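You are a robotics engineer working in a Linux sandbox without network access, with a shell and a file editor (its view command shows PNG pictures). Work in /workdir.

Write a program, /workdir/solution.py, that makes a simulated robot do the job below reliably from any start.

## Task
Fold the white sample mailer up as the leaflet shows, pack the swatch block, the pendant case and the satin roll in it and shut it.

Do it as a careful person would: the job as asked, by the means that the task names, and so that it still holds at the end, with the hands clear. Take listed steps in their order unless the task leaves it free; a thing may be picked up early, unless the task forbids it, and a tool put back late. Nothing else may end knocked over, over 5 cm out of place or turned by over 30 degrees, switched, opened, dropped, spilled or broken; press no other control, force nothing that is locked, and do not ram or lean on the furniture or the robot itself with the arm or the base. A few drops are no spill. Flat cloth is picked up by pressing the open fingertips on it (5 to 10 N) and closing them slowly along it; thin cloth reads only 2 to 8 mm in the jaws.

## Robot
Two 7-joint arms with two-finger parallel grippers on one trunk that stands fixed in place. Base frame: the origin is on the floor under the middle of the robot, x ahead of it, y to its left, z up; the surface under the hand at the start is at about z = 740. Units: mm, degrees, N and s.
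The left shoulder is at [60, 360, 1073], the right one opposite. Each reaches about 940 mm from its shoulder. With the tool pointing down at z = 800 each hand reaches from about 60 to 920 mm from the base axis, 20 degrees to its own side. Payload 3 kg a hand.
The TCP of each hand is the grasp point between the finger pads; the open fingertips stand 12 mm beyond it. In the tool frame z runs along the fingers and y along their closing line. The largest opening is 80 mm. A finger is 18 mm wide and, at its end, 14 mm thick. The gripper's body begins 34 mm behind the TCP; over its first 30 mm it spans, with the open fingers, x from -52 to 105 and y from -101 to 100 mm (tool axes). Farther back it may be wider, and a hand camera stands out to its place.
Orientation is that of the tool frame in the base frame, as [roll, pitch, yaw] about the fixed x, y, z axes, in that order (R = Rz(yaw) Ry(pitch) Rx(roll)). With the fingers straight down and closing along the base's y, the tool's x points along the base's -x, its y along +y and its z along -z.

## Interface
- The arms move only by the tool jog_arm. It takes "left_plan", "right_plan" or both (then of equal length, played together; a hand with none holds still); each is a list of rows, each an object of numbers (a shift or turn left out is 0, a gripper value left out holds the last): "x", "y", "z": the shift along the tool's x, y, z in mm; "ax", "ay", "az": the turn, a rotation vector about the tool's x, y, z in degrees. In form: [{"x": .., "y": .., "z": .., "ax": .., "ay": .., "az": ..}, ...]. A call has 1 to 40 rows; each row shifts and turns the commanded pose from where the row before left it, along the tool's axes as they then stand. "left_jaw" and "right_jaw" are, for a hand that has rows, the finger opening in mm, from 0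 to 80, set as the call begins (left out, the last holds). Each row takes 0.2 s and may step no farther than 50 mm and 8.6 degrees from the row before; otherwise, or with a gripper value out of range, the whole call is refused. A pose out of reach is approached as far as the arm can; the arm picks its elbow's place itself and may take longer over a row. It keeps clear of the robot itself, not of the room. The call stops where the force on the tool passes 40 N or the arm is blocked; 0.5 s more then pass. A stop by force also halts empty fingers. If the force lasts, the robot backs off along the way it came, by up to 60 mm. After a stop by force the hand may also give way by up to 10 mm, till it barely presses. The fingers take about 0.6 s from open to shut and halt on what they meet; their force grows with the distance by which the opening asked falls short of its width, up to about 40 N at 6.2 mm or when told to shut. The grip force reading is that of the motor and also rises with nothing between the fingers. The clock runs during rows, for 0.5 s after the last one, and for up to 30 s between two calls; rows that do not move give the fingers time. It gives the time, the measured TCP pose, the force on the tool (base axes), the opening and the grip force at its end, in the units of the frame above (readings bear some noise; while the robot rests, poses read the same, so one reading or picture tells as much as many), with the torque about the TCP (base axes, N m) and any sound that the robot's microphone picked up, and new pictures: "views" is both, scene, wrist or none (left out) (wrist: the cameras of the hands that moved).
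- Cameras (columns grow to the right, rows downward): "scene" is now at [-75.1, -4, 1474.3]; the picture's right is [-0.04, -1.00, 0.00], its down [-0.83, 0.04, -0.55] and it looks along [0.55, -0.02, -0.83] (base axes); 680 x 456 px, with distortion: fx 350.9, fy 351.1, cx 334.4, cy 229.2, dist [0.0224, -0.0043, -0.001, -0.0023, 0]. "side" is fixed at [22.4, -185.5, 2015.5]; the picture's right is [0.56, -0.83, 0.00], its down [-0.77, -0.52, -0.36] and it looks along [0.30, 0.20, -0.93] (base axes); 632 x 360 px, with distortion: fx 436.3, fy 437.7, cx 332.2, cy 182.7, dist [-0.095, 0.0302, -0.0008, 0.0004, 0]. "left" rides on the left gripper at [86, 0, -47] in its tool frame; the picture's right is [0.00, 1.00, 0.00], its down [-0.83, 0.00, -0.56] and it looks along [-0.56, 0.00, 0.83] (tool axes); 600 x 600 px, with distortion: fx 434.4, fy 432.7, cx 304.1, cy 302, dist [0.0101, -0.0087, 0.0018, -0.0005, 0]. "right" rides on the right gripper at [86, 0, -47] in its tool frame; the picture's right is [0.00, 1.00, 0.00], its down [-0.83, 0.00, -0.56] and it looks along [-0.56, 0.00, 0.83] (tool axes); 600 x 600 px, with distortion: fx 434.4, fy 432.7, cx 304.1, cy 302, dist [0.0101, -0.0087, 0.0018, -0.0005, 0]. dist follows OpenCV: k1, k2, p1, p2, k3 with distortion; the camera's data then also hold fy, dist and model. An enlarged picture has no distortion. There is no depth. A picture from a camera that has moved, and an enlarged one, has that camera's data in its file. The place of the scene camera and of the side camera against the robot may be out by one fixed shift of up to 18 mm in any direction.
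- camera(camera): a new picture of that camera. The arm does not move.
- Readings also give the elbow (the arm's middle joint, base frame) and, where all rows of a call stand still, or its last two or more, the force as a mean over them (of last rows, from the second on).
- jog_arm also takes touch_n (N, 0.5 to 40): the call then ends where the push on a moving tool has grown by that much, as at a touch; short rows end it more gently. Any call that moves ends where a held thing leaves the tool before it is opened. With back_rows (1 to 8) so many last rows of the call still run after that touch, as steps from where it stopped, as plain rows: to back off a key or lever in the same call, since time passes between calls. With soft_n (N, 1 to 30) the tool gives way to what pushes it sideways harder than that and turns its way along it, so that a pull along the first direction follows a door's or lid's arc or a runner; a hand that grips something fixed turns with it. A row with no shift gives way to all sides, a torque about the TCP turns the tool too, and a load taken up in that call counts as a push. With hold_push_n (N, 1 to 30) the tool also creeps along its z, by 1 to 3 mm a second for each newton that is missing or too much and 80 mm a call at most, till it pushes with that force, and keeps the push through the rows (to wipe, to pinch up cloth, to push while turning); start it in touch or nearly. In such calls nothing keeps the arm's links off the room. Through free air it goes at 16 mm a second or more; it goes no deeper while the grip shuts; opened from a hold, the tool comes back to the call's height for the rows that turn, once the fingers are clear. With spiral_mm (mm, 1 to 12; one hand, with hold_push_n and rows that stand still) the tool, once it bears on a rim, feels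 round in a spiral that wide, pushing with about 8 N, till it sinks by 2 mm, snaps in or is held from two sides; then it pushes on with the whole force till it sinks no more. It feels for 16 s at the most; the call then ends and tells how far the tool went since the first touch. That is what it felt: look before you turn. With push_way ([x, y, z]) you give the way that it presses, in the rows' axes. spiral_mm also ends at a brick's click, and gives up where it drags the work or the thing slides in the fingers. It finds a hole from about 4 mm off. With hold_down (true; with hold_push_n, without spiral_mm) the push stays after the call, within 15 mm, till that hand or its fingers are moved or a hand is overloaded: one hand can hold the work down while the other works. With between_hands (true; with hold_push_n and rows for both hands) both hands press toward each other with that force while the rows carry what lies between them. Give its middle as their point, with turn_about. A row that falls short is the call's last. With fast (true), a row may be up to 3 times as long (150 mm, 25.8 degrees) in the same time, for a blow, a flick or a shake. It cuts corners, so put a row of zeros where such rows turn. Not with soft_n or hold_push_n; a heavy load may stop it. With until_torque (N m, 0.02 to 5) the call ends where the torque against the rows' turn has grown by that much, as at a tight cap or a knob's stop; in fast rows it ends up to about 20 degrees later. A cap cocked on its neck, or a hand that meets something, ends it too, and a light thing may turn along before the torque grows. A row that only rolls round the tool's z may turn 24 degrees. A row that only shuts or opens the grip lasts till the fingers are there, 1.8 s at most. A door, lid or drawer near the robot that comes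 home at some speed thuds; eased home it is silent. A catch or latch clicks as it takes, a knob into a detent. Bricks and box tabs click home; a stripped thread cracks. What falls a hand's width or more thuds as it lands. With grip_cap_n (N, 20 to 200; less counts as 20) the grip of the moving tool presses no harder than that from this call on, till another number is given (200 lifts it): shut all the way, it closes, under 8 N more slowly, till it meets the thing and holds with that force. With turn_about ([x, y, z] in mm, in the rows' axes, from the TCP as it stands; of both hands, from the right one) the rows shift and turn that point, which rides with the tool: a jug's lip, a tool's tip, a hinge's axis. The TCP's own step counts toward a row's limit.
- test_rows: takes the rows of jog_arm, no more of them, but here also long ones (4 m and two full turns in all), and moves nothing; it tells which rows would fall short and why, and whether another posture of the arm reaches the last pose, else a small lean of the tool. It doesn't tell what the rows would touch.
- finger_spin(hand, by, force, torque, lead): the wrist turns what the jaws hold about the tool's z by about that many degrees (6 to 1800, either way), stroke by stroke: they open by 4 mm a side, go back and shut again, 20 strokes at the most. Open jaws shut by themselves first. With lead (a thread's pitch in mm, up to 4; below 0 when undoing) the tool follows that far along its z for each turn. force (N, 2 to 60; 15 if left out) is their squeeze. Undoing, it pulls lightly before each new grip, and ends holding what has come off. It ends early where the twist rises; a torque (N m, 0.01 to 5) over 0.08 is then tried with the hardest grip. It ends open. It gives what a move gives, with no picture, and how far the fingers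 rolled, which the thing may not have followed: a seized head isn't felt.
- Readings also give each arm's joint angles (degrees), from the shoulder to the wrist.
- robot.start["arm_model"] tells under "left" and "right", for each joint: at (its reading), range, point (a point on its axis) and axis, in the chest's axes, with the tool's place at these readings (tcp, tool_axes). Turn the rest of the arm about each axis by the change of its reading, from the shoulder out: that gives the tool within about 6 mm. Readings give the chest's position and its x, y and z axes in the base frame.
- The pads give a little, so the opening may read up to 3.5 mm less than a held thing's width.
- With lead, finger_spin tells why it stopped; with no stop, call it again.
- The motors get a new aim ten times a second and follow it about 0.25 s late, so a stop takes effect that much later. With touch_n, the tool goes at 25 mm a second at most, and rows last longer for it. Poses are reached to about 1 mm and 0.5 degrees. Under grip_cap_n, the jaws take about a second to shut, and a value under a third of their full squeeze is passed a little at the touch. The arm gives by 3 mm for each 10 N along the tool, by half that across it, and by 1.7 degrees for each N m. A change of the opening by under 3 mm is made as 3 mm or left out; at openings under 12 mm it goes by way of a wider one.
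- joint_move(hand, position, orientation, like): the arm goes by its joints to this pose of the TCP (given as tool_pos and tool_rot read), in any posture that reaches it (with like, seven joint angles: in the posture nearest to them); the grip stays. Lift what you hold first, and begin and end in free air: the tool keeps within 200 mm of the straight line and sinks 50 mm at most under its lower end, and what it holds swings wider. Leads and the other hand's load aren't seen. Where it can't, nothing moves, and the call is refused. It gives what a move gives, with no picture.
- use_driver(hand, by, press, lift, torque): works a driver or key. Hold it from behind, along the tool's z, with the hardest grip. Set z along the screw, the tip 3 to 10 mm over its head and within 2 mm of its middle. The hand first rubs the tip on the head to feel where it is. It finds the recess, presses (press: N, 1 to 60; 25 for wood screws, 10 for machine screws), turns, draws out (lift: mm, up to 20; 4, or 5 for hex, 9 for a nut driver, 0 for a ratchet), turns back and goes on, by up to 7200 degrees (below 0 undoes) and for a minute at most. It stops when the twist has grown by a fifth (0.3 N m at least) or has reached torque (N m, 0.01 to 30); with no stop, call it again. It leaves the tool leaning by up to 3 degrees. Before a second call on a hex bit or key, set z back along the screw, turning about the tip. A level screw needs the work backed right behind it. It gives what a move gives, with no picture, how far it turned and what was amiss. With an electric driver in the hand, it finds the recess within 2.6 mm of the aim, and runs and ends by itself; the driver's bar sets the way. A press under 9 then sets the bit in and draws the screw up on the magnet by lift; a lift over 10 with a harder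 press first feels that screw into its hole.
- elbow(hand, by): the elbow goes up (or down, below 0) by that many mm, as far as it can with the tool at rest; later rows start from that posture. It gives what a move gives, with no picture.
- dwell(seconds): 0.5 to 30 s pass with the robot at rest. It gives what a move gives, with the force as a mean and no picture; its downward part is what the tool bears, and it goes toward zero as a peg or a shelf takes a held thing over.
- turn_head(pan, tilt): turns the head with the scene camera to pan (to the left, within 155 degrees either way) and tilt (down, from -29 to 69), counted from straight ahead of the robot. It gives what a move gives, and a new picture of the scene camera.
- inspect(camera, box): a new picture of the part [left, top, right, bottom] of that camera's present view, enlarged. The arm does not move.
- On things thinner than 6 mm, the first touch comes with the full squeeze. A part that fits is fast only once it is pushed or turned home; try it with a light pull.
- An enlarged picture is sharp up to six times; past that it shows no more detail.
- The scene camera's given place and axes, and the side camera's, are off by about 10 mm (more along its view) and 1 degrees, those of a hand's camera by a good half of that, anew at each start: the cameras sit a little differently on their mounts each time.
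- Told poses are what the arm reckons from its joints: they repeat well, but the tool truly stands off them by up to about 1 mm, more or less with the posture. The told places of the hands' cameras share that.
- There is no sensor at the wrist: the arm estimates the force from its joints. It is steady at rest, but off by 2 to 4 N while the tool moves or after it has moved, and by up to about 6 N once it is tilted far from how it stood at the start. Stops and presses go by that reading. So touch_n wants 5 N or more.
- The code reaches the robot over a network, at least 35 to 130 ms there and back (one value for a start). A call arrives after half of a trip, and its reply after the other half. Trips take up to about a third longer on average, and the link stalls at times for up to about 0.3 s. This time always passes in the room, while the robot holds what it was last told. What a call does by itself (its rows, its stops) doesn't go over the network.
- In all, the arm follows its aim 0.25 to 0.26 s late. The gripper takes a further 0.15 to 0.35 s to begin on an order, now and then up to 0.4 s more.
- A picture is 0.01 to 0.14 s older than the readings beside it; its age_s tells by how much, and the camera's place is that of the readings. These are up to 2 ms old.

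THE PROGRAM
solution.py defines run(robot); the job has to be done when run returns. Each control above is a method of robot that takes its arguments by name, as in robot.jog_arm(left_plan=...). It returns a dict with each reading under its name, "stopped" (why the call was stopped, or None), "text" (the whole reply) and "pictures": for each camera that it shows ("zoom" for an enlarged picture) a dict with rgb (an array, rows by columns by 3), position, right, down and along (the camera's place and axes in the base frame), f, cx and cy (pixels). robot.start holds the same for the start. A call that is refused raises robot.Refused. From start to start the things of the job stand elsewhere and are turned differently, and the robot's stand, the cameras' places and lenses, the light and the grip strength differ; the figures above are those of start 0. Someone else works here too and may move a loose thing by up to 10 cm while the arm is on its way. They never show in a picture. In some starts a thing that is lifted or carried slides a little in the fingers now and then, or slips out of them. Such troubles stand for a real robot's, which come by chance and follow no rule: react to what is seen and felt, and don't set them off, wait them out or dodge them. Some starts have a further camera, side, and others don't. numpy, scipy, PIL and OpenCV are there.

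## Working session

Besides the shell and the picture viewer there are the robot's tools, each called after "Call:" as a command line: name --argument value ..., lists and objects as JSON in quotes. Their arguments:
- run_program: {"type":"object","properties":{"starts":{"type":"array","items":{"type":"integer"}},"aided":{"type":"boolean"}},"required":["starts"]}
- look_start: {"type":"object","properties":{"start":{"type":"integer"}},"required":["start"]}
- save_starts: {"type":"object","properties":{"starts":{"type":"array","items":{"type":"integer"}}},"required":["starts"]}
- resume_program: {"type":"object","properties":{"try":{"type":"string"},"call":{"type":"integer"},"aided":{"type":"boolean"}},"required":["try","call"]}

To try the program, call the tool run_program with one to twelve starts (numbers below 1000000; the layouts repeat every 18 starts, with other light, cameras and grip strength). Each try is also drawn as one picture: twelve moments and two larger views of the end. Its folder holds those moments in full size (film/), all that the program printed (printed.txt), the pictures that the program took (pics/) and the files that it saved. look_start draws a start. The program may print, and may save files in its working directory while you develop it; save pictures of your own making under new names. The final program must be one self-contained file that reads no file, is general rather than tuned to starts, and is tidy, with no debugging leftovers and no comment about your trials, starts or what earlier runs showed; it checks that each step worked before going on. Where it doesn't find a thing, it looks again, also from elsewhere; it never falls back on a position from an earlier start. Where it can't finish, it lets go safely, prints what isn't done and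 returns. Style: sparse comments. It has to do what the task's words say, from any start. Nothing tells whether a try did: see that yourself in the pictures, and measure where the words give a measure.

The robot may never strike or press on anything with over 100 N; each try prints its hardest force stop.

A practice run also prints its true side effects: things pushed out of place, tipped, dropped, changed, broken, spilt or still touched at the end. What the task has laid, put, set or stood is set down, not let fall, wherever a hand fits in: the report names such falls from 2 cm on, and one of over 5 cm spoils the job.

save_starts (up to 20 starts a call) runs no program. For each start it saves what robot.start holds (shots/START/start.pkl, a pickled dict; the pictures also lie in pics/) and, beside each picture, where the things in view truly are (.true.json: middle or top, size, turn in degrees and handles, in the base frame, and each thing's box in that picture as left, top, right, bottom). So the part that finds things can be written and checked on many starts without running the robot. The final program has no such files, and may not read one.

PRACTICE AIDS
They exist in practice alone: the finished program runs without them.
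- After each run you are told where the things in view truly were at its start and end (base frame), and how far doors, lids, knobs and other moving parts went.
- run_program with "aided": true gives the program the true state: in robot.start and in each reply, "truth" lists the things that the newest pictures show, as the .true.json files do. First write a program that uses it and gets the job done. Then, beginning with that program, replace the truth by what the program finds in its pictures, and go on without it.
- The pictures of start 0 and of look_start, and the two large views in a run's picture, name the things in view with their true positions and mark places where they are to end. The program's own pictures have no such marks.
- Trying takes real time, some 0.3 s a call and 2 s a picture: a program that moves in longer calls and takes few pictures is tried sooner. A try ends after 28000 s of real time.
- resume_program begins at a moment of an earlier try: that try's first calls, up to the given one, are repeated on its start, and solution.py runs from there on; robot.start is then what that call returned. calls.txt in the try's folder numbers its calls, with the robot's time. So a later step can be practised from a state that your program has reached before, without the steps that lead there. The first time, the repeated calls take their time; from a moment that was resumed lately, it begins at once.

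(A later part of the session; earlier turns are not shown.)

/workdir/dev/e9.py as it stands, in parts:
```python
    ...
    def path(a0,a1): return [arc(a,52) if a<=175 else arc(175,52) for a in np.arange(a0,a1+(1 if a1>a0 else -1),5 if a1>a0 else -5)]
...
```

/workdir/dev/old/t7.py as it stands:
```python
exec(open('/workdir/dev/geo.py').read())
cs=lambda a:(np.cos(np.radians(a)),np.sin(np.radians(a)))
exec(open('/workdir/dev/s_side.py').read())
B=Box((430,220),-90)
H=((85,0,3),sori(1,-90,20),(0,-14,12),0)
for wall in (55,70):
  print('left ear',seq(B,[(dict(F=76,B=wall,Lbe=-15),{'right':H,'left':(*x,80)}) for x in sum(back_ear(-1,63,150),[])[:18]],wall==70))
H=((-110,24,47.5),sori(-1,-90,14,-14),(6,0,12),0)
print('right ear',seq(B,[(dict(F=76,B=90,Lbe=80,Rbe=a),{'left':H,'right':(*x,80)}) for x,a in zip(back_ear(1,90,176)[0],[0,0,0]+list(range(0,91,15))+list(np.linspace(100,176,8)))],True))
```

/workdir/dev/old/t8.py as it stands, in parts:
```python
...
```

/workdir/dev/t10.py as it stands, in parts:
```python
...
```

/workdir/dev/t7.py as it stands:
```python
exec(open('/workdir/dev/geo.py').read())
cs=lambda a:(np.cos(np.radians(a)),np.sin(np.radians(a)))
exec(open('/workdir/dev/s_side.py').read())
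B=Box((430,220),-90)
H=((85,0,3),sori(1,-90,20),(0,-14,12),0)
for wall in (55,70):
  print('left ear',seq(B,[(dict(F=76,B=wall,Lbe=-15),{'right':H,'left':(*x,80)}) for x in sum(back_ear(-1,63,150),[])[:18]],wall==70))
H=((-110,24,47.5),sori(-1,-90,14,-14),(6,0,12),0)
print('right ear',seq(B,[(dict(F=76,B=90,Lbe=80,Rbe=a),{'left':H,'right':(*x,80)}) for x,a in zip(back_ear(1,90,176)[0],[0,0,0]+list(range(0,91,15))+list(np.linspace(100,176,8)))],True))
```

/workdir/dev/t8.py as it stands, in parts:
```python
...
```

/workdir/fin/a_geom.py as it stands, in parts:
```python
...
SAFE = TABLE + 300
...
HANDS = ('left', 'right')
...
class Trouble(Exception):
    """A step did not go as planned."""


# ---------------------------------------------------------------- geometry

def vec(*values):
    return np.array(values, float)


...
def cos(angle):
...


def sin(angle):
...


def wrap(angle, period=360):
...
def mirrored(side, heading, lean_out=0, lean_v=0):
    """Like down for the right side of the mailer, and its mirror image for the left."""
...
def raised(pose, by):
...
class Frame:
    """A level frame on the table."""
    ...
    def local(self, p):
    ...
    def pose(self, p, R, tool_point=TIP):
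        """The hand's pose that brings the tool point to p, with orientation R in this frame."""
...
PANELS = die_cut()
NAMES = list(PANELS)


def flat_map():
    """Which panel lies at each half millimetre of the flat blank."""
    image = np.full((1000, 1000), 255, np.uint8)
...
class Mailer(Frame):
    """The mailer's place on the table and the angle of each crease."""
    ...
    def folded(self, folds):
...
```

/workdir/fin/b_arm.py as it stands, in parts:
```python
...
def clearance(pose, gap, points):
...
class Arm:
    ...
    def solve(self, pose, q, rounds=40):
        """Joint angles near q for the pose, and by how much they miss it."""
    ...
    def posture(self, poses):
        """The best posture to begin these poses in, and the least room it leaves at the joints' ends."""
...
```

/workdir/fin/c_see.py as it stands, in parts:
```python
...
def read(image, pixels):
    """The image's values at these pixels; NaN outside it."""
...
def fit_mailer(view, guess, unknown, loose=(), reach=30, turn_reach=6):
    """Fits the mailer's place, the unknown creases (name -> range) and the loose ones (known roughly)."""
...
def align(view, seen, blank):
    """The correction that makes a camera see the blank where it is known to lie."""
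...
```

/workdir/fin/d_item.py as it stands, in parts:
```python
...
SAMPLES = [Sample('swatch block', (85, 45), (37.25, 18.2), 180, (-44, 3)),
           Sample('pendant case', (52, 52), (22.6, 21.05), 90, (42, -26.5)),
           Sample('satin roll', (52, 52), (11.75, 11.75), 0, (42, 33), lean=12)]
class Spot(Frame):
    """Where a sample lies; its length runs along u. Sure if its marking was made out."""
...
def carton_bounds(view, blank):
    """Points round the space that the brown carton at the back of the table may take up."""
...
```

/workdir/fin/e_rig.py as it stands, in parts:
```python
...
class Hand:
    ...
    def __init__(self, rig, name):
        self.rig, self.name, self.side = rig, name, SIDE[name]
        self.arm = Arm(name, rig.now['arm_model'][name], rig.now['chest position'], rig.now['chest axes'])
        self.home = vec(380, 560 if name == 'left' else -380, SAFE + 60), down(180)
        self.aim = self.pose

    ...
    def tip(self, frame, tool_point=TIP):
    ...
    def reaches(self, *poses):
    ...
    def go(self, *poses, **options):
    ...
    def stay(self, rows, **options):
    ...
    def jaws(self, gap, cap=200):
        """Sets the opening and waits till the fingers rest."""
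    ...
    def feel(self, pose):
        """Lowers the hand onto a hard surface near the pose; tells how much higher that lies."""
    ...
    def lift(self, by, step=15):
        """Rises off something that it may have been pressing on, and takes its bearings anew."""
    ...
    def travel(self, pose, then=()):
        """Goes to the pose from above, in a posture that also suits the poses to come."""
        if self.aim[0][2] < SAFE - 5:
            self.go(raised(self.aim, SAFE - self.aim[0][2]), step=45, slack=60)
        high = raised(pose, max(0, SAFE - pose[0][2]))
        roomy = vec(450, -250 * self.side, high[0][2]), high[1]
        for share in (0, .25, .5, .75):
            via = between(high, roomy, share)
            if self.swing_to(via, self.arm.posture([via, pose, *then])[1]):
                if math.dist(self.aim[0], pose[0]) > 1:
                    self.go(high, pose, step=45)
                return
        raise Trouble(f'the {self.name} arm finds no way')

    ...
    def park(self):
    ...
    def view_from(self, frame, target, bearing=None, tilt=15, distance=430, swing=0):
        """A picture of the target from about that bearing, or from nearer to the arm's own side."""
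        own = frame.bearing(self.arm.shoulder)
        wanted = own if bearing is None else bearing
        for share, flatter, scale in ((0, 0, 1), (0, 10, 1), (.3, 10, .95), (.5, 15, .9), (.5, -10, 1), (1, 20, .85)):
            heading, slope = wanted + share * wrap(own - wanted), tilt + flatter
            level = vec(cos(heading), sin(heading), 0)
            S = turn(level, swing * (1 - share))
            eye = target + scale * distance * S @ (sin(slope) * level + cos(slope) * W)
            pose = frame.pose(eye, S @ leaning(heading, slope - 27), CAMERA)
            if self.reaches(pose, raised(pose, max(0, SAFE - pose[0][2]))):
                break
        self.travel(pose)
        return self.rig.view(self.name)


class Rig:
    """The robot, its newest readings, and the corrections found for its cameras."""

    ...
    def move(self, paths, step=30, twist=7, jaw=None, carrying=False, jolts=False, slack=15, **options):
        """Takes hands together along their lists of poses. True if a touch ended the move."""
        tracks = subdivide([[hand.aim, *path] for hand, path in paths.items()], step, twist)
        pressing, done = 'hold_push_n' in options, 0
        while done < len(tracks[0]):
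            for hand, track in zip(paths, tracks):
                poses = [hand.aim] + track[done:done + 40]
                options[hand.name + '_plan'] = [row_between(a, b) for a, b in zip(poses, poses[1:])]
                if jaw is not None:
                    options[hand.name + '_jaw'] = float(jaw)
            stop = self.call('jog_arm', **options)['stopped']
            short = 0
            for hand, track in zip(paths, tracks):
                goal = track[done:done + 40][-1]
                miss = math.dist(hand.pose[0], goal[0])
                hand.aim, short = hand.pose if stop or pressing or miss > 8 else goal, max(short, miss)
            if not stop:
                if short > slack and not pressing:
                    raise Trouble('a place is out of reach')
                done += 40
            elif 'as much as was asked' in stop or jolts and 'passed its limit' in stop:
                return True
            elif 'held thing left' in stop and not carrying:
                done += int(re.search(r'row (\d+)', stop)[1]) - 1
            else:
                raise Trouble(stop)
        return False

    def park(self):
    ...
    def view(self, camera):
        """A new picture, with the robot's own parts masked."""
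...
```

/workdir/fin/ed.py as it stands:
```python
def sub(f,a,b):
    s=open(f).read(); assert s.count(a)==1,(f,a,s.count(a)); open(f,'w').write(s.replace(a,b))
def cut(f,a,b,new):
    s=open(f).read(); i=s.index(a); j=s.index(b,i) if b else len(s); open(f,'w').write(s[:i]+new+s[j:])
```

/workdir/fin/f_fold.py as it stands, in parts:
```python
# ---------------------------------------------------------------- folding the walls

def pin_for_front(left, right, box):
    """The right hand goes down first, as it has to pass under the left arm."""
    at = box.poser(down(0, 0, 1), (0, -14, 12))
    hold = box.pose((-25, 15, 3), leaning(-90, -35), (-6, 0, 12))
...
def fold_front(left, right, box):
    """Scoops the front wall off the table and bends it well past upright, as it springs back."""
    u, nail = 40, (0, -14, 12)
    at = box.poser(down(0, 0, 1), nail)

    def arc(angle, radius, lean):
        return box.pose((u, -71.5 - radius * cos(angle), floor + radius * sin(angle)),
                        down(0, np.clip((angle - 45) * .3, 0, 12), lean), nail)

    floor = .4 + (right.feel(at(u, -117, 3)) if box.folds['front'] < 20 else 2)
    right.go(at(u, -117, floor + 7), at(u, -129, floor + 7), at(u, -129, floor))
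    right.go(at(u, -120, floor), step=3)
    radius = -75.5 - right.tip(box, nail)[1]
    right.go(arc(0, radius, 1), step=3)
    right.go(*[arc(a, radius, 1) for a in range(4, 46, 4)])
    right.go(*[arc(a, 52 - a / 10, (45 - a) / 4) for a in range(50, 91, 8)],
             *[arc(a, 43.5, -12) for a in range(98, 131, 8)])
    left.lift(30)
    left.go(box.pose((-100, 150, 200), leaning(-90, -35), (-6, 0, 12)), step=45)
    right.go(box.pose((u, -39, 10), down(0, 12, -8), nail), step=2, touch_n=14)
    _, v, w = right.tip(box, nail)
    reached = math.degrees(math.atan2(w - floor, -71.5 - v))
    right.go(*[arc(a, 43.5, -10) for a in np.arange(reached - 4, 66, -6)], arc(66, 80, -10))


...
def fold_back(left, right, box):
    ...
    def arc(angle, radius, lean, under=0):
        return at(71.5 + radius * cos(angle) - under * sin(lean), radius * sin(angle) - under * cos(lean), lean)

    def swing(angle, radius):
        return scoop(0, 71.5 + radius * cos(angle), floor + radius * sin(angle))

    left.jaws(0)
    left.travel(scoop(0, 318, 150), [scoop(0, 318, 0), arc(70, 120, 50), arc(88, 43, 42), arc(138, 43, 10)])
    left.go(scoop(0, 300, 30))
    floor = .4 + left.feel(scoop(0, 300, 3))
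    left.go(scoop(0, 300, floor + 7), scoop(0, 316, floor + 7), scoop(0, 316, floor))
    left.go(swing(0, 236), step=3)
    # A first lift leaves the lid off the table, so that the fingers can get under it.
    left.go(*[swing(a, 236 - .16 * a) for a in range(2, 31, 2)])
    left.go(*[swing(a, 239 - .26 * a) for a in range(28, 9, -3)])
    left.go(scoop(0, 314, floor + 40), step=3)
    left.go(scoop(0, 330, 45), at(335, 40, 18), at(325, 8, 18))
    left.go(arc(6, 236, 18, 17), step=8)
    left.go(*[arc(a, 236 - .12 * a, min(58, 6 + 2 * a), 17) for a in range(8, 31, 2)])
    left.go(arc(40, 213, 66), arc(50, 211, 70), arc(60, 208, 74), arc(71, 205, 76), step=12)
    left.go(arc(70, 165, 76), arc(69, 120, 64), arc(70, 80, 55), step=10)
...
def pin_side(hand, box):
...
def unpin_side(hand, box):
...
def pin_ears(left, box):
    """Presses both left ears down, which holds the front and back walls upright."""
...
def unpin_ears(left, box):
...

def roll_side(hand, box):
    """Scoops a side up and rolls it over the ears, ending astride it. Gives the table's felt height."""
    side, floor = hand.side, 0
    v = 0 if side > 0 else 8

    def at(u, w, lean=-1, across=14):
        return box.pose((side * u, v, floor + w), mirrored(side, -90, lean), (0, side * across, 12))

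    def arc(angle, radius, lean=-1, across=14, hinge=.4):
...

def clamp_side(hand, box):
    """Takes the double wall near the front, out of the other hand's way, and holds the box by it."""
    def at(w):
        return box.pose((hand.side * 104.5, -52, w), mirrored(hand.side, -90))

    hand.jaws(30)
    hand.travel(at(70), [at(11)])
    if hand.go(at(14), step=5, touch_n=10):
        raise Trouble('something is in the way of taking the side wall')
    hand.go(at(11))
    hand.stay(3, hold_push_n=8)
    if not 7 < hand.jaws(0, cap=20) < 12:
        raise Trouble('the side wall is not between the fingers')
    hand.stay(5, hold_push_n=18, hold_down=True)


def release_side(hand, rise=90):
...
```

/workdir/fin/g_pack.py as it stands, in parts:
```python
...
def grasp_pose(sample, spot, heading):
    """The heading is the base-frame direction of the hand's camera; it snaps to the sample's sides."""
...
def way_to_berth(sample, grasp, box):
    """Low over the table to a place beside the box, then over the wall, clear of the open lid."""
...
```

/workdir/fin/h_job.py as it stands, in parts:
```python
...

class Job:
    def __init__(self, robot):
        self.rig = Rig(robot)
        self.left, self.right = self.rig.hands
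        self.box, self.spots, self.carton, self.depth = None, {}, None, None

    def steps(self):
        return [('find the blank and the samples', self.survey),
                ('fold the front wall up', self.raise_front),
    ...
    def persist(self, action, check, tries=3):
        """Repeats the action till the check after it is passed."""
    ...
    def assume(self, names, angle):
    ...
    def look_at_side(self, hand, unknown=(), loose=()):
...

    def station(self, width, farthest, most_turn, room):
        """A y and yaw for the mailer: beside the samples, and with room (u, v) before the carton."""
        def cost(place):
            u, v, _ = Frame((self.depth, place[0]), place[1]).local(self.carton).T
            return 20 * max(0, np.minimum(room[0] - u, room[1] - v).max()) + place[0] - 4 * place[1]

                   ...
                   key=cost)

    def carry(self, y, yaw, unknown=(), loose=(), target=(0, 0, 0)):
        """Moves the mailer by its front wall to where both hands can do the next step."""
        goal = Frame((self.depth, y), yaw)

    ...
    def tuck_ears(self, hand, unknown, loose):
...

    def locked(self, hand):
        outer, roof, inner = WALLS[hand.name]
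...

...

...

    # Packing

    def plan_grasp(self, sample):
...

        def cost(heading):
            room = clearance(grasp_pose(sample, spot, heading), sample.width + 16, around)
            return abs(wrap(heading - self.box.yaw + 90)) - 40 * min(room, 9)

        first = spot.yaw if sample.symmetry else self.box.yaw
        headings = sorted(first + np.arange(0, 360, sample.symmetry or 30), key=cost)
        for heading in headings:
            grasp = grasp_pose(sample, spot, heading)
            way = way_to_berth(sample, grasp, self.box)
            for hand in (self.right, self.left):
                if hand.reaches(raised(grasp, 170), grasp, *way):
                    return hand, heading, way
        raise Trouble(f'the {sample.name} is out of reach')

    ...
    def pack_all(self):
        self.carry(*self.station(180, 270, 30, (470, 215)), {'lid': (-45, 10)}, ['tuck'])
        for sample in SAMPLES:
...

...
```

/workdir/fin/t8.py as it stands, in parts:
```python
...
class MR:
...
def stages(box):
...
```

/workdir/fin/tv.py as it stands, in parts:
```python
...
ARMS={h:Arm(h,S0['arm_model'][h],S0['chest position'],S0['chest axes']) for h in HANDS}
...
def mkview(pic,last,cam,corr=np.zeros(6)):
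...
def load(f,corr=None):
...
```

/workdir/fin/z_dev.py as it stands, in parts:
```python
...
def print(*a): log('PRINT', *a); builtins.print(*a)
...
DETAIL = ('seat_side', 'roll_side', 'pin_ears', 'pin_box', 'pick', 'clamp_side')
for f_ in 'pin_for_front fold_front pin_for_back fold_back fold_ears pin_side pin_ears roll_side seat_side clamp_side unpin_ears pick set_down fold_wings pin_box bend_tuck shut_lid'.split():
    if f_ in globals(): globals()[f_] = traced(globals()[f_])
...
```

View /workdir/pics/a.png

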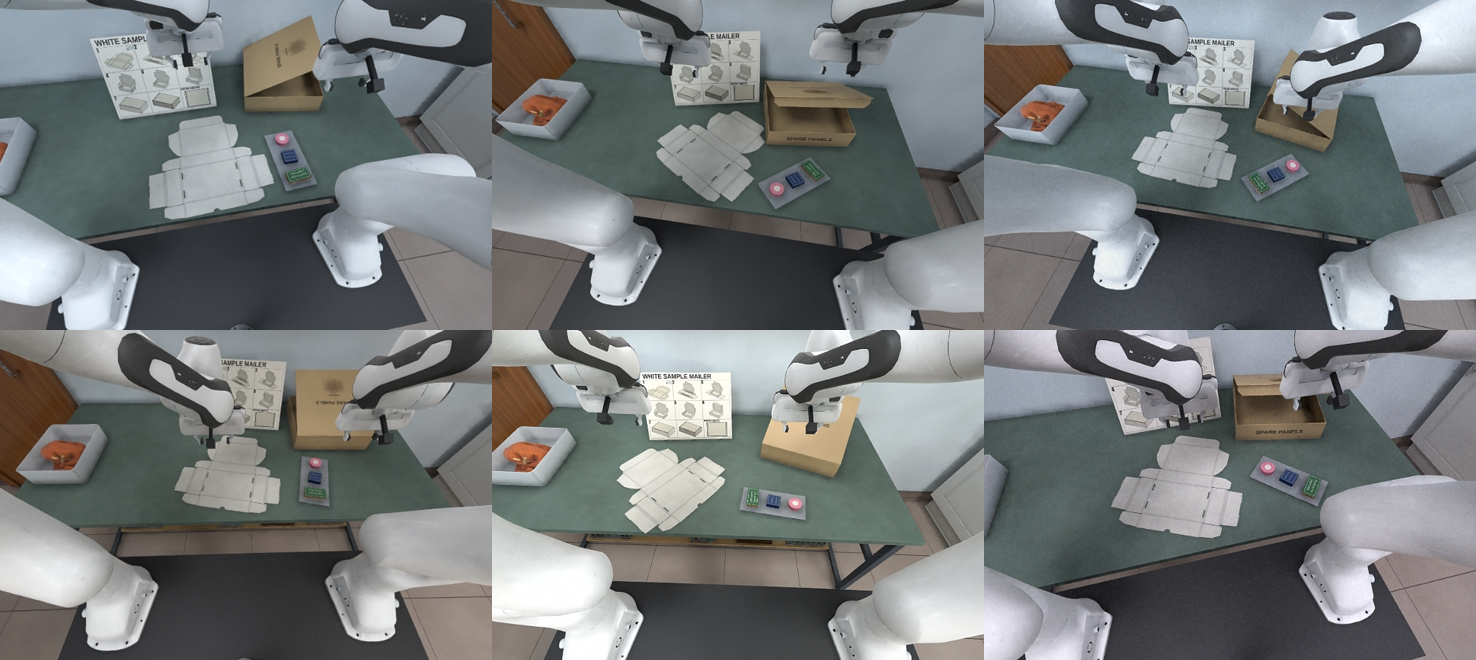

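```bash
cd /workdir/fin; python3 - <<'E'
exec(open('ed.py').read())
cut('f_fold.py','def roll_side','def clamp_side','''def at_side(hand, box, u, w, lean=0, across=0):
    """A pose at the middle of the hand's own side, for a point across the fingertips toward the box."""
    side = hand.side
    return box.pose((side * u, 4 - 4 * side, w), mirrored(side, -90, lean), (0, side * across, 12))


def scoop_side(hand, box):
    """Scoops a flat side up and pushes it over the ears."""
    def at(u, w, lean=-1, across=14):
        return at_side(hand, box, u, floor + w, lean, across)

    def arc(angle, radius, lean=-1, across=14, hinge=.4):
        return at(108 + radius * cos(angle), hinge + radius * sin(angle), lean, across)

    floor = 0
    hand.jaws(0)
    hand.travel(at(200, 120), [at(228, 0), at(99, 13, 0, 5)])
    hand.go(at(200, 90), at(230, 30))
    floor = hand.feel(at(228, 0))
    hand.go(at(228, 7), at(226, 7), at(226, -SKIM))
    hand.go(at(217.5, -SKIM), step=3)
    # A first lift leaves the edge off the table, so that the fingertip can get under it.
    hand.go(*[at(u, w) for u, w in ((216.8, 2), (215.5, 7), (213, 15), (208.5, 26), (203, 37))])
    hand.go(*[at(u, w) for u, w in ((206, 33), (209, 28), (212, 23), (215, 19), (218, 16), (221, 14), (226, 13))])
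    hand.go(at(226, .3), at(217, .3), *[arc(a, r) for a, r in ((3, 107.5), (8, 106), (15, 104), (22, 102.5))])
    hand.go(*[arc(a, 101) for a in (30, 38, *range(44, 77, 8))])
    hand.stay(5, jaw=56)
    hand.go(*[arc(a, 101, .3 * (a - 76), 42) for a in (94, 100)])
    hand.go(*[arc(a, 50, 8, 42, 54.5) for a in range(118, 151, 8)])
    hand.go(*[arc(a, 50, 10, 42, 54.5) for a in range(158, 183, 8)])


def catch_side(hand, box):
    """Pushes a side that has sprung half open back over the ears."""
    def on_inner_wall(folds):
        outer, roof, inner = np.cumsum(folds)
        u = 108 + 53 * cos(outer) + 7 * cos(roof) + 36 * cos(inner) + 8 * sin(inner)
        w = 1.5 + 53 * sin(outer) + 7 * sin(roof) + 36 * sin(inner) - 1.5 * cos(inner)
        return at_side(hand, box, u, w, 10, 47)

    way = [on_inner_wall(folds) for folds in np.linspace([box.folds[n] for n in WALLS[hand.name]], (82, 82, 42), 8)]
    start = way[0][0] + box.R @ vec(20 * hand.side, 0, 25), way[0][1]
    hand.jaws(80)
    hand.travel(raised(start, 30), [way[0], way[-1]])
    hand.go(start, *way, step=8)
    for gap in (68, 56):
        hand.go(*[at_side(hand, box, 74, 45, 10, gap / 2)] * 3, jaw=gap)


def roll_side(hand, box):
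    """Rolls a side over the ears and down inside them, ending astride it."""
    outer, roof, _ = (box.folds[name] for name in WALLS[hand.name])
    (scoop_side if outer < 30 or roof < 30 else catch_side)(hand, box)
    hand.go(at_side(hand, box, 74, 43.3, 10, 28), step=5)
    for gap, u, w, lean in ((44, 75, 34.3, 7), (35, 77, 22.3, 3), (28, 83, 16.3, 1), (22, 87.8, 17.3, 0),
                            (18, 91.8, 18.8, 0), (14, 95.8, 19.8, 0)):
        hand.go(*[at_side(hand, box, u, w, lean, gap / 2)] * 3, jaw=gap, jolts=True)
    hand.go(at_side(hand, box, 104.7, 19.8), jolts=True)


def straddle_side(hand, box):
    hand.jaws(34)
    hand.travel(at_side(hand, box, 102, 80), [at_side(hand, box, 102, 12)])
    if hand.go(at_side(hand, box, 102, 20), step=5, touch_n=10):
        raise Trouble('something is in the way of taking the side wall')
    hand.jaws(14)


def seat_side(hand, box, clicks):
    """A pinch brings the tabs over their slots; as it is loosened, the palm presses the wall home."""
    for pinch, lean in ((6, 0), (6, -2), (4, 0), (8, -2), (4, -2)):
        hand.go(at_side(hand, box, 104.7, 15, lean), step=4)
        hand.stay(8, jaw=pinch, jolts=True)
        if not 7.5 < hand.gap < 14:
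            raise Trouble(f'the {hand.name} side is not rolled over its ears')
        hand.stay(8, hold_push_n=22, jolts=True)
        hand.stay(8, jaw=15, hold_push_n=22, jolts=True)
        hand.stay(5, jaw=15, hold_push_n=28, jolts=True)
        if hand.rig.clicks >= clicks or hand.tip(box)[2] < 10.3:
            return
        hand.lift(20)
    raise Trouble(f'the tabs of the {hand.name} side do not go home')


''')
sub('f_fold.py',"""# ---------------------------------------------------------------- folding the walls
""","""# ---------------------------------------------------------------- folding the walls

SKIM = .8

""")
sub('f_fold.py',"""    floor = .4 + (right.feel(at(u, -117, 3)) if box.folds['front'] < 20 else 2)
    right.go(at(u, -117, floor + 7), at(u, -129, floor + 7), at(u, -129, floor))
""","""    floor = right.feel(at(u, -132, 0)) - SKIM
    right.go(at(u, -132, floor + 7), at(u, -129, floor + 7), at(u, -129, floor))
""")
sub('f_fold.py',"""    floor = .4 + left.feel(scoop(0, 300, 3))
    left.go(scoop(0, 300, floor + 7), scoop(0, 316, floor + 7), scoop(0, 316, floor))
    left.go(swing(0, 236), step=3)
""","""    floor = .4 + left.feel(scoop(0, 318, 0))
    left.go(scoop(0, 318, floor + 7), scoop(0, 316, floor + 7), scoop(0, 316, floor - 1))
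    left.go(raised(swing(0, 236), -1), step=3)
""")
sub('f_fold.py',"left.go(scoop(0, 300, 30))","left.go(scoop(0, 318, 30))")
cut('h_job.py','EARS = ','class Job','')
sub('a_geom.py',"""NAMES = list(PANELS)
""","""NAMES = list(PANELS)
EARS = {side: [side + ' back ear', side + ' front ear'] for side in HANDS}
WALLS = {side: [f'{side} {part}' for part in ('outer', 'roof', 'inner')] for side in HANDS}
WINGS = ['left wing', 'right wing']
""")
cut('h_job.py','    def locked','    # Packing','''    def lock(self, hand, roll):
        """Rolls a side over, unless it stands already, and presses its two tabs home."""
        outer, roof, inner = WALLS[hand.name]
        clicks, seated = self.rig.clicks + 2, False

        def action():
            nonlocal seated
            if self.box.folds[outer] > 70:
                straddle_side(hand, self.box)
            else:
                roll()
            self.assume(WALLS[hand.name] + EARS['left'] + EARS['right'] + ['front', 'back'], 89)
            self.assume(['lid'], -18)
            seat_side(hand, self.box, clicks)
            seated = True
            release_side(hand)
            hand.park()

        def check():
            self.look_at_side(hand, {'back': (50, 92), 'front': (55, 92), 'lid': (-45, 10),
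                                     outer: (0, 92), roof: (0, 92), inner: (0, 110)}, ['tuck'])
            if self.box.folds[outer] <= 70:
                return False
            self.assume(WALLS[hand.name] + EARS[hand.name], 90)
            return seated

        self.persist(action, check)

    def lock_right(self):
        left, right = self.rig.hands

        def roll():
            flat = self.box.folds['right outer'] < 20
            if flat:
                pin_side(right, self.box)
            self.look_at_side(left, dict.fromkeys(EARS['left'], (0, 130)), ['back', 'front', 'lid', 'tuck'])
            if flat and math.dist(right.tip(self.box), (135, 0, 3)) > 20:
                raise Trouble('the mailer has been moved')
            self.tuck_ears(left, {'front': (55, 90), 'back': (40, 90)}, ['lid', 'tuck'])
            pin_ears(left, self.box)
            if flat:
                unpin_side(right, self.box)
            self.box = self.box.folded({'front': 90, 'back': 90, 'lid': -33} | dict.fromkeys(EARS['left'], 102))
            ears = dict.fromkeys(EARS['right'] * flat, (0, 130))
            self.look_at_side(right, {'front': (55, 92), 'back': (50, 92), 'lid': (-45, 10)} | ears, ['tuck'])
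            if min(self.box.folds['front'], self.box.folds['back']) < 80:
                raise Trouble('an ear has slipped from under the fingers')
            self.assume(['front', 'back'], 90)
            self.tuck_ears(right, {}, ['lid', 'tuck'])
            roll_side(right, self.box)
            unpin_ears(left, self.box)

        self.carry(*self.station(275, 350, 10, (355, 215)), {'back': (45, 80)}, ['front', 'lid', 'tuck'])
        self.lock(right, roll)

    def lock_left(self):
        left, right = self.rig.hands

        def roll():
            clamp_side(right, self.box)
            ears = EARS['left'] * (self.box.folds['left outer'] < 20)
            self.look_at_side(left, dict.fromkeys(ears, (0, 130)), ['lid', 'tuck'])
            self.tuck_ears(left, {}, ['lid', 'tuck'])
            roll_side(left, self.box)
            release_side(right, 16)

        self.lock(left, roll)

''')
sub('h_job.py',"""        def cost(heading):
            room = clearance(grasp_pose(sample, spot, heading), sample.width + 16, around)
            return abs(wrap(heading - self.box.yaw + 90)) - 40 * min(room, 9)

        first = spot.yaw if sample.symmetry else self.box.yaw
        headings = sorted(first + np.arange(0, 360, sample.symmetry or 30), key=cost)
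        for heading in headings:
            grasp = grasp_pose(sample, spot, heading)
            way = way_to_berth(sample, grasp, self.box)
            for hand in (self.right, self.left):
                if hand.reaches(raised(grasp, 170), grasp, *way):
                    return hand, heading, way
""","""        def cost(choice):
            hand, heading = choice
            room = clearance(grasp_pose(sample, spot, heading), sample.width + 16, around)
            return abs(wrap(heading - self.box.yaw + 90)) - 40 * min(room, 9) + 150 * (hand is self.left)

        headings = (spot.yaw if sample.symmetry else self.box.yaw) + np.arange(0, 360, sample.symmetry or 30)
        for hand, heading in sorted(((hand, heading) for hand in self.rig.hands for heading in headings), key=cost):
            grasp = grasp_pose(sample, spot, heading)
            way = way_to_berth(sample, grasp, self.box)
            if hand.reaches(raised(grasp, 160), grasp, *way):
                return hand, heading, way
""")
sub('e_rig.py',"vec(380, 560 if name == 'left' else -380, SAFE + 60)","vec(380, -580 * self.side, SAFE + 60)")
sub('e_rig.py',"""            if self.reaches(pose, raised(pose, max(0, SAFE - pose[0][2]))):
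                break
        self.travel(pose)
        return self.rig.view(self.name)
""","""            if self.reaches(pose, raised(pose, max(0, SAFE - pose[0][2]))):
                try:
                    self.travel(pose)
                    return self.rig.view(self.name)
                except OutOfReach:
                    pass
        raise OutOfReach(f'the {self.name} camera cannot be brought to look')
""")
sub('e_rig.py',"raise Trouble(f'the {self.name} arm finds no way')","raise OutOfReach(f'the {self.name} arm finds no way')")
sub('e_rig.py',"raise Trouble('a place is out of reach')","raise OutOfReach('a place is out of reach')")
sub('a_geom.py','''    """A step did not go as planned."""
''','''    """A step did not go as planned."""


class OutOfReach(Trouble):
    pass
''')
sub('z_dev.py',"roll_side seat_side clamp_side","roll_side catch_side straddle_side seat_side clamp_side")
E
grep -n "def park" -A4 e_rig.py; python3 t9.py a; python3 t9.py b
```

```text
125:    def park(self):
126-        if math.dist(self.aim[0], self.home[0]) > 10:
127-            self.travel(self.home)
128-
129-    def view_from(self, frame, target, bearing=None, tilt=15, distance=430, swing=0):
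--
194:    def park(self):
195-        for hand in self.hands:
196-            hand.park()
197-
198-    def view(self, camera):
400 200 -90: earsL 4/39 earsR 30 roll 9/34 carry 54 berth 33
400 300 -90: earsL 6/54 earsR 39 roll 10/44 carry 30 berth -171
400 350 -90: earsL 8/47 earsR 39 roll 13/32 carry 14 berth -1052
460 200 -90: earsL 13/47 earsR 37 roll 19/43 carry 47 berth 23
460 300 -90: earsL 15/48 earsR 41 roll 21/35 carry 22 berth -808
460 350 -90: earsL 17/38 earsR 30 roll 23/22 carry 2 berth -1275
530 200 -90: earsL 25/54 earsR 41 roll 32/44 carry 37 berth 5
530 300 -90: earsL 27/36 earsR 28 roll 34/21 carry 7 berth -1192
530 350 -90: earsL 29/24 earsR 15 roll 36/4 carry -581 berth -1703
460 350 -100: earsL 21/41 earsR 33 roll 27/24 carry -146 berth -1307
460 350 -80: earsL 14/32 earsR 18 roll 19/17 carry 6 berth -1229
360 190 -90: wings 11/13 shut 4/27 carry 52 berth 41
360 190 -105: wings 18/11 shut -79/20 carry 55 berth 34
360 190 -120: wings 26/-1017 shut -238/-317 carry 52 berth 22
360 270 -90: wings 12/19 shut -231/39 carry 42 berth 18
360 270 -105: wings 20/14 shut -473/23 carry 38 berth 17
360 270 -120: wings 27/1 shut -580/21 carry 33 berth 17
360 340 -90: wings 17/25 shut -582/49 carry 23 berth -557
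360 340 -105: wings 24/12 shut -776/29 carry 16 berth -595
360 340 -120: wings 31/2 shut -832/25 carry 8 berth -586
410 190 -90: wings 19/18 shut 11/33 carry 55 berth 34
410 190 -105: wings 27/13 shut 8/28 carry 52 berth 33
410 190 -120: wings 35/4 shut -283/3 carry 47 berth 27
410 270 -90: wings 21/24 shut -109/43 carry 37 berth 9
410 270 -105: wings 28/17 shut -306/31 carry 33 berth 7
410 270 -120: wings 34/3 shut -200/26 carry 27 berth 6
410 340 -90: wings 25/31 shut -285/48 carry 16 berth -1000
410 340 -105: wings 32/19 shut -236/38 carry 9 berth -1030
410 340 -120: wings 27/5 shut -135/27 carry -40 berth -966
460 190 -90: wings 28/26 shut 18/39 carry 49 berth 26
460 190 -105: wings 35/16 shut 14/35 carry 46 berth 24
460 190 -120: wings 24/10 shut -198/17 carry 41 berth 23
460 270 -90: wings 29/31 shut 12/49 carry 31 berth -219
460 270 -105: wings 36/20 shut -242/40 carry 26 berth -301
460 270 -120: wings 18/9 shut -187/23 carry 20 berth -325
460 340 -90: wings 33/25 shut -261/43 carry 7 berth -1171
460 340 -105: wings 27/22 shut -275/41 carry -64 berth -1209
460 340 -120: wings 9/10 shut 5/32 carry -438 berth -1138
520 190 -90: wings 38/38 shut 18/48 carry 41 berth 12
520 190 -105: wings 26/21 shut -25/42 carry 37 berth 10
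520 190 -120: wings -54/14 shut -72/25 carry 32 berth 8
520 270 -90: wings 39/26 shut 20/47 carry 20 berth -940
520 270 -105: wings 18/26 shut -122/48 carry 15 berth -987
520 270 -120: wings -351/12 shut -466/31 carry 7 berth -1006
520 340 -90: wings 30/2 shut -126/36 carry -339 berth -1536
520 340 -105: wings 6/17 shut -8/38 carry -592 berth -1503
520 340 -120: wings -711/13 shut -337/34 carry -866 berth -1340
```

```bash
cd /workdir/fin; cat t10.py; sed -n 1,30p t7.py; nproc
```

```text
import json
exec(open('/workdir/fin/tv.py').read())
ims=[]
for n in range(18):
    S=pickle.load(open(f'/workdir/shots/{n}/start.pkl','rb')); T={t['name']:t for t in (lambda j:j if isinstance(j,list) else j['things'])(json.load(open(f'/workdir/shots/{n}/pics/000_scene.true.json')))}
    v=mkview(S['pictures']['scene'],S,'scene'); m=T['white sample mailer']; true=Mailer(m['centre'],m['yaw'])
    seen=fit_mailer(v,true,{},reach=60)[0]; align(v,seen,true)
    C=carton_bounds(v,true); C=C[C[:,2]==750]; im=v.rgb.clip(0,255).astype(np.uint8)
    for p in v.project(C-10*W): cv2.circle(im,tuple(int(x) for x in p),1,(255,0,0),-1)
    ims.append(im[0:240,300:600])
show(ims,6)
exec(open('tv.py').read())
ims=[]
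for run in ('../runs/076_start17','../runs/076_start9'):
    m,corr,D=cal(run,False)
    for f,S in zip(sorted(glob.glob(run+'/*_held.pkl')),SAMPLES):
        d=load(f,corr); v=d['view']; t=d['truth'][S.name]; top=t['centre'][2]+9
        val,sh=fit_marking(v,S,vec(*t['centre'][:2],t['yaw'],top)); print(val-vec(*t['centre'][:2],t['yaw'],top),sh,t.get('tilt'))
        im=v.rgb.copy(); im[v.hidden>0]*=.6; im=im.astype(np.uint8)
        for p in v.project(Frame(t['centre'],t['yaw']).point(S.marking+(top-TABLE)*W)): cv2.circle(im,tuple(int(x) for x in p),2,(255,0,0),-1)
        for p in v.project(Frame(val[:2],val[2]).point(S.marking+(val[3]-TABLE)*W)): cv2.circle(im,tuple(int(x) for x in p),2,(0,255,0),-1)
        ims.append(im)
show(ims)
2
```

```bash
cd /workdir/fin; cat > t14.py <<'E'
import json
__name__='x'; exec(open('/workdir/fin/t8.py').read()); exec(open('/workdir/fin/h_job.py').read())
def layout(n):
    S=pickle.load(open(f'/workdir/shots/{n}/start.pkl','rb')); T={}
    for c in ('side','left','right','scene'):
        f=f'/workdir/shots/{n}/pics/000_{c}.true.json'
        if os.path.exists(f): T|={t['name']:t for t in (lambda j:j if isinstance(j,list) else j['things'])(json.load(open(f)))}
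    v=mkview(S['pictures']['scene'],S,'scene'); m=T['white sample mailer']; true=Mailer(m['centre'],m['yaw'])
    seen=fit_mailer(v,true,{},reach=60)[0]; align(v,seen,true)
    j=Job.__new__(Job); j.carton=carton_bounds(v,true); j.box=true; x=true.centre[0]; j.depth=np.clip(460,x-15,x+105)
    j.spots={s:Spot(T[s.name]['centre'],T[s.name]['yaw'],767,True) for s in SAMPLES}
    j.rig=MR(); j.left,j.right=j.rig.hands
    return j,T
if sys.argv[1]=='s':
  for n in range(18):
    j,T=layout(n); c=T.get('mailing box')
    print(n,j.box.centre[:2].round(),'depth %.0f'%j.depth,'sides',np.round(j.station(275,350,10,(355,215))),'pack',np.round(j.station(180,270,30,(470,215))),'items',[p.centre[:2].round().tolist() for p in j.spots.values()],'carton',c and (np.round(c['centre'][:2]).tolist(),round(c['yaw'])))
E
python3 t14.py s; cat > t13.py <<'E'
__name__='x'; exec(open('/workdir/fin/t8.py').read())
for place in ((460,270,-105),(460,200,-120),(410,270,-90)):
    box=Mailer(place[:2],place[2]); P=stages(box)['shut']['left']; segs=[]
    for p,g,t in P:
        if t: segs.append([])
        if segs: segs[-1].append(p)
    A=ARMS['left']
    for s in segs:
        room,q=A.posture(s[::2]); print(place,len(s),round(room))
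        if room<3:
          for p in s[::4]:
            q,m=A.solve(p,q); print('    ',p[0].round(),np.degrees(q).round(),round(m))
E
python3 t13.py
```

```text
0 [375.  82.] depth 460 sides [200. -90.] pack [200. -90.] items [[543.0, -210.0], [458.0, -217.0], [373.0, -224.0]] carton None
1 [381.  93.] depth 460 sides [200. -90.] pack [260. -90.] items [[283.0, -301.0], [352.0, -251.0], [422.0, -202.0]] carton ([690.0, -374.0], 93)
2 [439. 222.] depth 460 sides [325. -90.] pack [ 200. -120.] items [[436.0, -219.0], [384.0, -152.0], [332.0, -85.0]] carton ([741.0, -187.0], -83)
3 [355.  95.] depth 460 sides [200. -90.] pack [ 200. -100.] items [[497.0, -161.0], [510.0, -245.0], [522.0, -329.0]] carton None
4 [510. 163.] depth 495 sides [272. -90.] pack [200. -90.] items [[496.0, -192.0], [559.0, -135.0], [622.0, -78.0]] carton None
5 [424. 171.] depth 460 sides [210. -90.] pack [ 200. -100.] items [[413.0, -383.0], [389.0, -302.0], [365.0, -220.0]] carton ([785.0, -315.0], 89)
6 [379. 141.] depth 460 sides [200. -90.] pack [ 200. -100.] items [[524.0, -168.0], [439.0, -167.0], [354.0, -166.0]] carton None
7 [420. 278.] depth 460 sides [ 299. -100.] pack [ 204. -105.] items [[334.0, -51.0], [387.0, -118.0], [440.0, -185.0]] carton ([763.0, -214.0], 166)
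8 [387. 131.] depth 460 sides [200. -90.] pack [ 200. -100.] items [[483.0, -194.0], [399.0, -208.0], [315.0, -221.0]] carton None
9 [466.  50.] depth 460 sides [200. -90.] pack [200. -90.] items [[398.0, -305.0], [481.0, -324.0], [564.0, -344.0]] carton None
10 [397.  76.] depth 460 sides [200. -90.] pack [250. -90.] items [[347.0, -269.0], [377.0, -348.0], [407.0, -428.0]] carton None
11 [411. 187.] depth 460 sides [219. -95.] pack [200. -95.] items [[536.0, -131.0], [451.0, -137.0], [366.0, -144.0]] carton None
12 [392.  53.] depth 460 sides [200. -90.] pack [ 200. -100.] items [[328.0, -416.0], [385.0, -353.0], [443.0, -291.0]] carton None
13 [392. 124.] depth 460 sides [200. -90.] pack [210. -90.] items [[400.0, -334.0], [391.0, -250.0], [382.0, -165.0]] carton None
14 [397. 158.] depth 460 sides [226. -90.] pack [200. -90.] items [[416.0, -168.0], [498.0, -146.0], [580.0, -124.0]] carton None
15 [325.  29.] depth 430 sides [200. -90.] pack [200. -95.] items [[280.0, -282.0], [364.0, -275.0], [449.0, -268.0]] carton None
16 [457. 211.] depth 460 sides [249. -90.] pack [200. -90.] items [[445.0, -101.0], [424.0, -184.0], [403.0, -266.0]] carton None
17 [546. 253.] depth 531 sides [294. -90.] pack [200. -95.] items [[504.0, -56.0], [492.0, -140.0], [479.0, -225.0]] carton None
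(460, 270, -105) 47 -241
     [ 602.  196. 1041.] [ 15.  16.   1.  99.   0.  84. -88.] 0
     [573. 203. 954.] [ 16.  16.   1. 112.   0.  71. -88.] 0
     [542. 212. 962.] [ 16.   5.   1. 129.   0.  54. -88.] 0
     [498. 223. 962.] [ 16.  -8.   1. 149.  -0.  32. -87.] 0
     [488. 226. 960.] [ 16. -11.   1. 153.  -1.  26. -87.] 0
     [531. 215. 963.] [ 17.   1.   1. 134.   0.  49. -88.] 0
     [525. 216. 963.] [ 17.  -4.   1. 144.  -0.  33. -87.] 0
     [518. 218. 961.] [ 16.  -7.   1. 155.  -4.   9. -85.] 0
     [511. 220. 956.] [ 12.  -3.   8. 163.   9. -19. -94.] 0
     [507. 221. 952.] [ 19.   5.   0. 166.   5. -33. -91.] 80
     [506. 221. 957.] [ 19.  -4.   2. 164.  11. -19. -96.] 0
     [507. 221. 960.] [  9.  -9.   9. 159.   0.   3. -87.] 0
(460, 270, -105) 32 8
(460, 200, -120) 47 19
(460, 200, -120) 32 10
(410, 270, -90) 47 9
(410, 270, -90) 32 4
```

```bash
cd /workdir/fin; python3 t8.py | grep -A3 right; python3 - <<'E'
import json,glob
for n in range(18):
    T={}
    for f in glob.glob(f'/workdir/shots/{n}/pics/000_*.true.json'):
        T|={t['name']:t for t in (lambda j:j if isinstance(j,list) else j['things'])(json.load(open(f)))}
    if n in (1,2,7): print(n,[{k:v for k,v in t.items() if k in('name','centre','size','yaw','now')} for k,t in T.items() if 'mailing' in k])
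E
```

```text
earsL right
   w< 90 v>-400:249 v>0:248 v>50:166
   w< 160 v>-400:252 v>0:252 v>50:170
   w< 240 v>-400:267 v>0:267 v>50:183
earsR right
   w< 90 v>-400:330 v>0:330 v>50:330 v>100:330 v>150:330 v>200:246
   w< 160 v>-400:333 v>0:330 v>50:330 v>100:330 v>150:330 v>200:268
   w< 240 v>-400:341 v>0:341 v>50:341 v>100:341 v>150:341 v>200:268
--
roll right
   w< 90 v>-400:344 v>0:344 v>50:263
   w< 160 v>-400:344 v>0:344 v>50:263
   w< 240 v>-400:344 v>0:344 v>50:263
--
wings right
   w< 90 
   w< 160 v>-400:300 v>0:300 v>50:300 v>100:300 v>150:296 v>200:286
   w< 240 v>-400:468 v>0:468 v>50:468 v>100:468 v>150:468 v>200:286
--
shut right
   w< 90 v>-400:270 v>0:270 v>50:179 v>100:179
   w< 160 v>-400:315 v>0:315 v>50:228 v>100:228
   w< 240 v>-400:329 v>0:329 v>50:272 v>100:272
1 [{'name': 'mailing box lid', 'centre': [688.0, -374.0, 900.0], 'now': 25.6}, {'name': 'mailing box', 'centre': [690.0, -374.0, 781.0], 'size': [350.0, 330.0, 82.0], 'yaw': 93.0}]
2 [{'name': 'mailing box lid', 'centre': [744.0, -187.0, 900.0], 'now': 25.8}, {'name': 'mailing box', 'centre': [741.0, -187.0, 781.0], 'size': [350.0, 330.0, 82.0], 'yaw': -83.0}]
7 [{'name': 'mailing box lid', 'centre': [762.0, -216.0, 900.0], 'now': 25.8}, {'name': 'mailing box', 'centre': [763.0, -214.0, 781.0], 'size': [350.0, 330.0, 82.0], 'yaw': 166.0}]
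```

```bash
cd /workdir/fin; python3 - <<'E'
exec(open('ed.py').read())
cut('h_job.py','    def station','    def carry','''    def station(self, width, reach, most_turn, room):
        """A y and yaw for the mailer: in the right arm's reach, beside the samples, with room (u, v) to the carton."""
        def cost(place):
            u, v, _ = Frame((self.depth, place[0]), place[1]).local(self.carton).T
            return 20 * max(0, np.minimum(room[0] - u, room[1] - v).max()) + place[0] - 4 * place[1]

        x, y, _ = self.right.arm.shoulder
        farthest = y + math.sqrt(reach ** 2 - (self.depth - x) ** 2)
        nearest = min(farthest, max(200, *[spot.centre[1] + 75 + width for spot in self.spots.values()]))
        return min(((y, yaw) for y in np.linspace(nearest, farthest, 12) for yaw in range(-90, -91 - most_turn, -5)),
                   key=cost)

''')
sub('h_job.py',"self.station(275, 350, 10, (355, 215))","self.station(275, 800, 10, (355, 215))")
sub('h_job.py',"self.station(180, 270, 30, (470, 215))","self.station(180, 722, 30, (460, 215))")
E
sed -i 's/station(275,350,10/station(275,800,10/; s/station(180,270,30,(470/station(180,722,30,(460/' t14.py; python3 t14.py s | cut -c1-75; ./mk
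```

```text
0 [375.  82.] depth 460 sides [200. -90.] pack [200. -90.] items [[543.0, -
1 [381.  93.] depth 460 sides [200. -90.] pack [241. -90.] items [[283.0, -
2 [439. 222.] depth 460 sides [327. -90.] pack [ 200. -120.] items [[436.0,
3 [355.  95.] depth 460 sides [200. -90.] pack [ 200. -100.] items [[497.0,
4 [510. 163.] depth 495 sides [272. -90.] pack [200. -90.] items [[496.0, -
5 [424. 171.] depth 460 sides [212. -90.] pack [ 200. -100.] items [[413.0,
6 [379. 141.] depth 460 sides [200. -90.] pack [ 200. -100.] items [[524.0,
7 [420. 278.] depth 460 sides [ 299. -100.] pack [ 204. -105.] items [[334.
8 [387. 131.] depth 460 sides [200. -90.] pack [ 200. -100.] items [[483.0,
9 [466.  50.] depth 460 sides [200. -90.] pack [200. -90.] items [[398.0, -
10 [397.  76.] depth 460 sides [200. -90.] pack [237. -90.] items [[347.0, 
11 [411. 187.] depth 460 sides [219. -95.] pack [200. -95.] items [[536.0, 
12 [392.  53.] depth 460 sides [200. -90.] pack [237. -90.] items [[328.0, 
13 [392. 124.] depth 460 sides [200. -90.] pack [200. -90.] items [[400.0, 
14 [397. 158.] depth 460 sides [226. -90.] pack [200. -90.] items [[416.0, 
15 [325.  29.] depth 430 sides [200. -90.] pack [200. -95.] items [[280.0, 
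16 [457. 211.] depth 460 sides [249. -90.] pack [200. -90.] items [[445.0, 
17 [546. 253.] depth 531 sides [287. -90.] pack [187. -95.] items [[504.0, 
```

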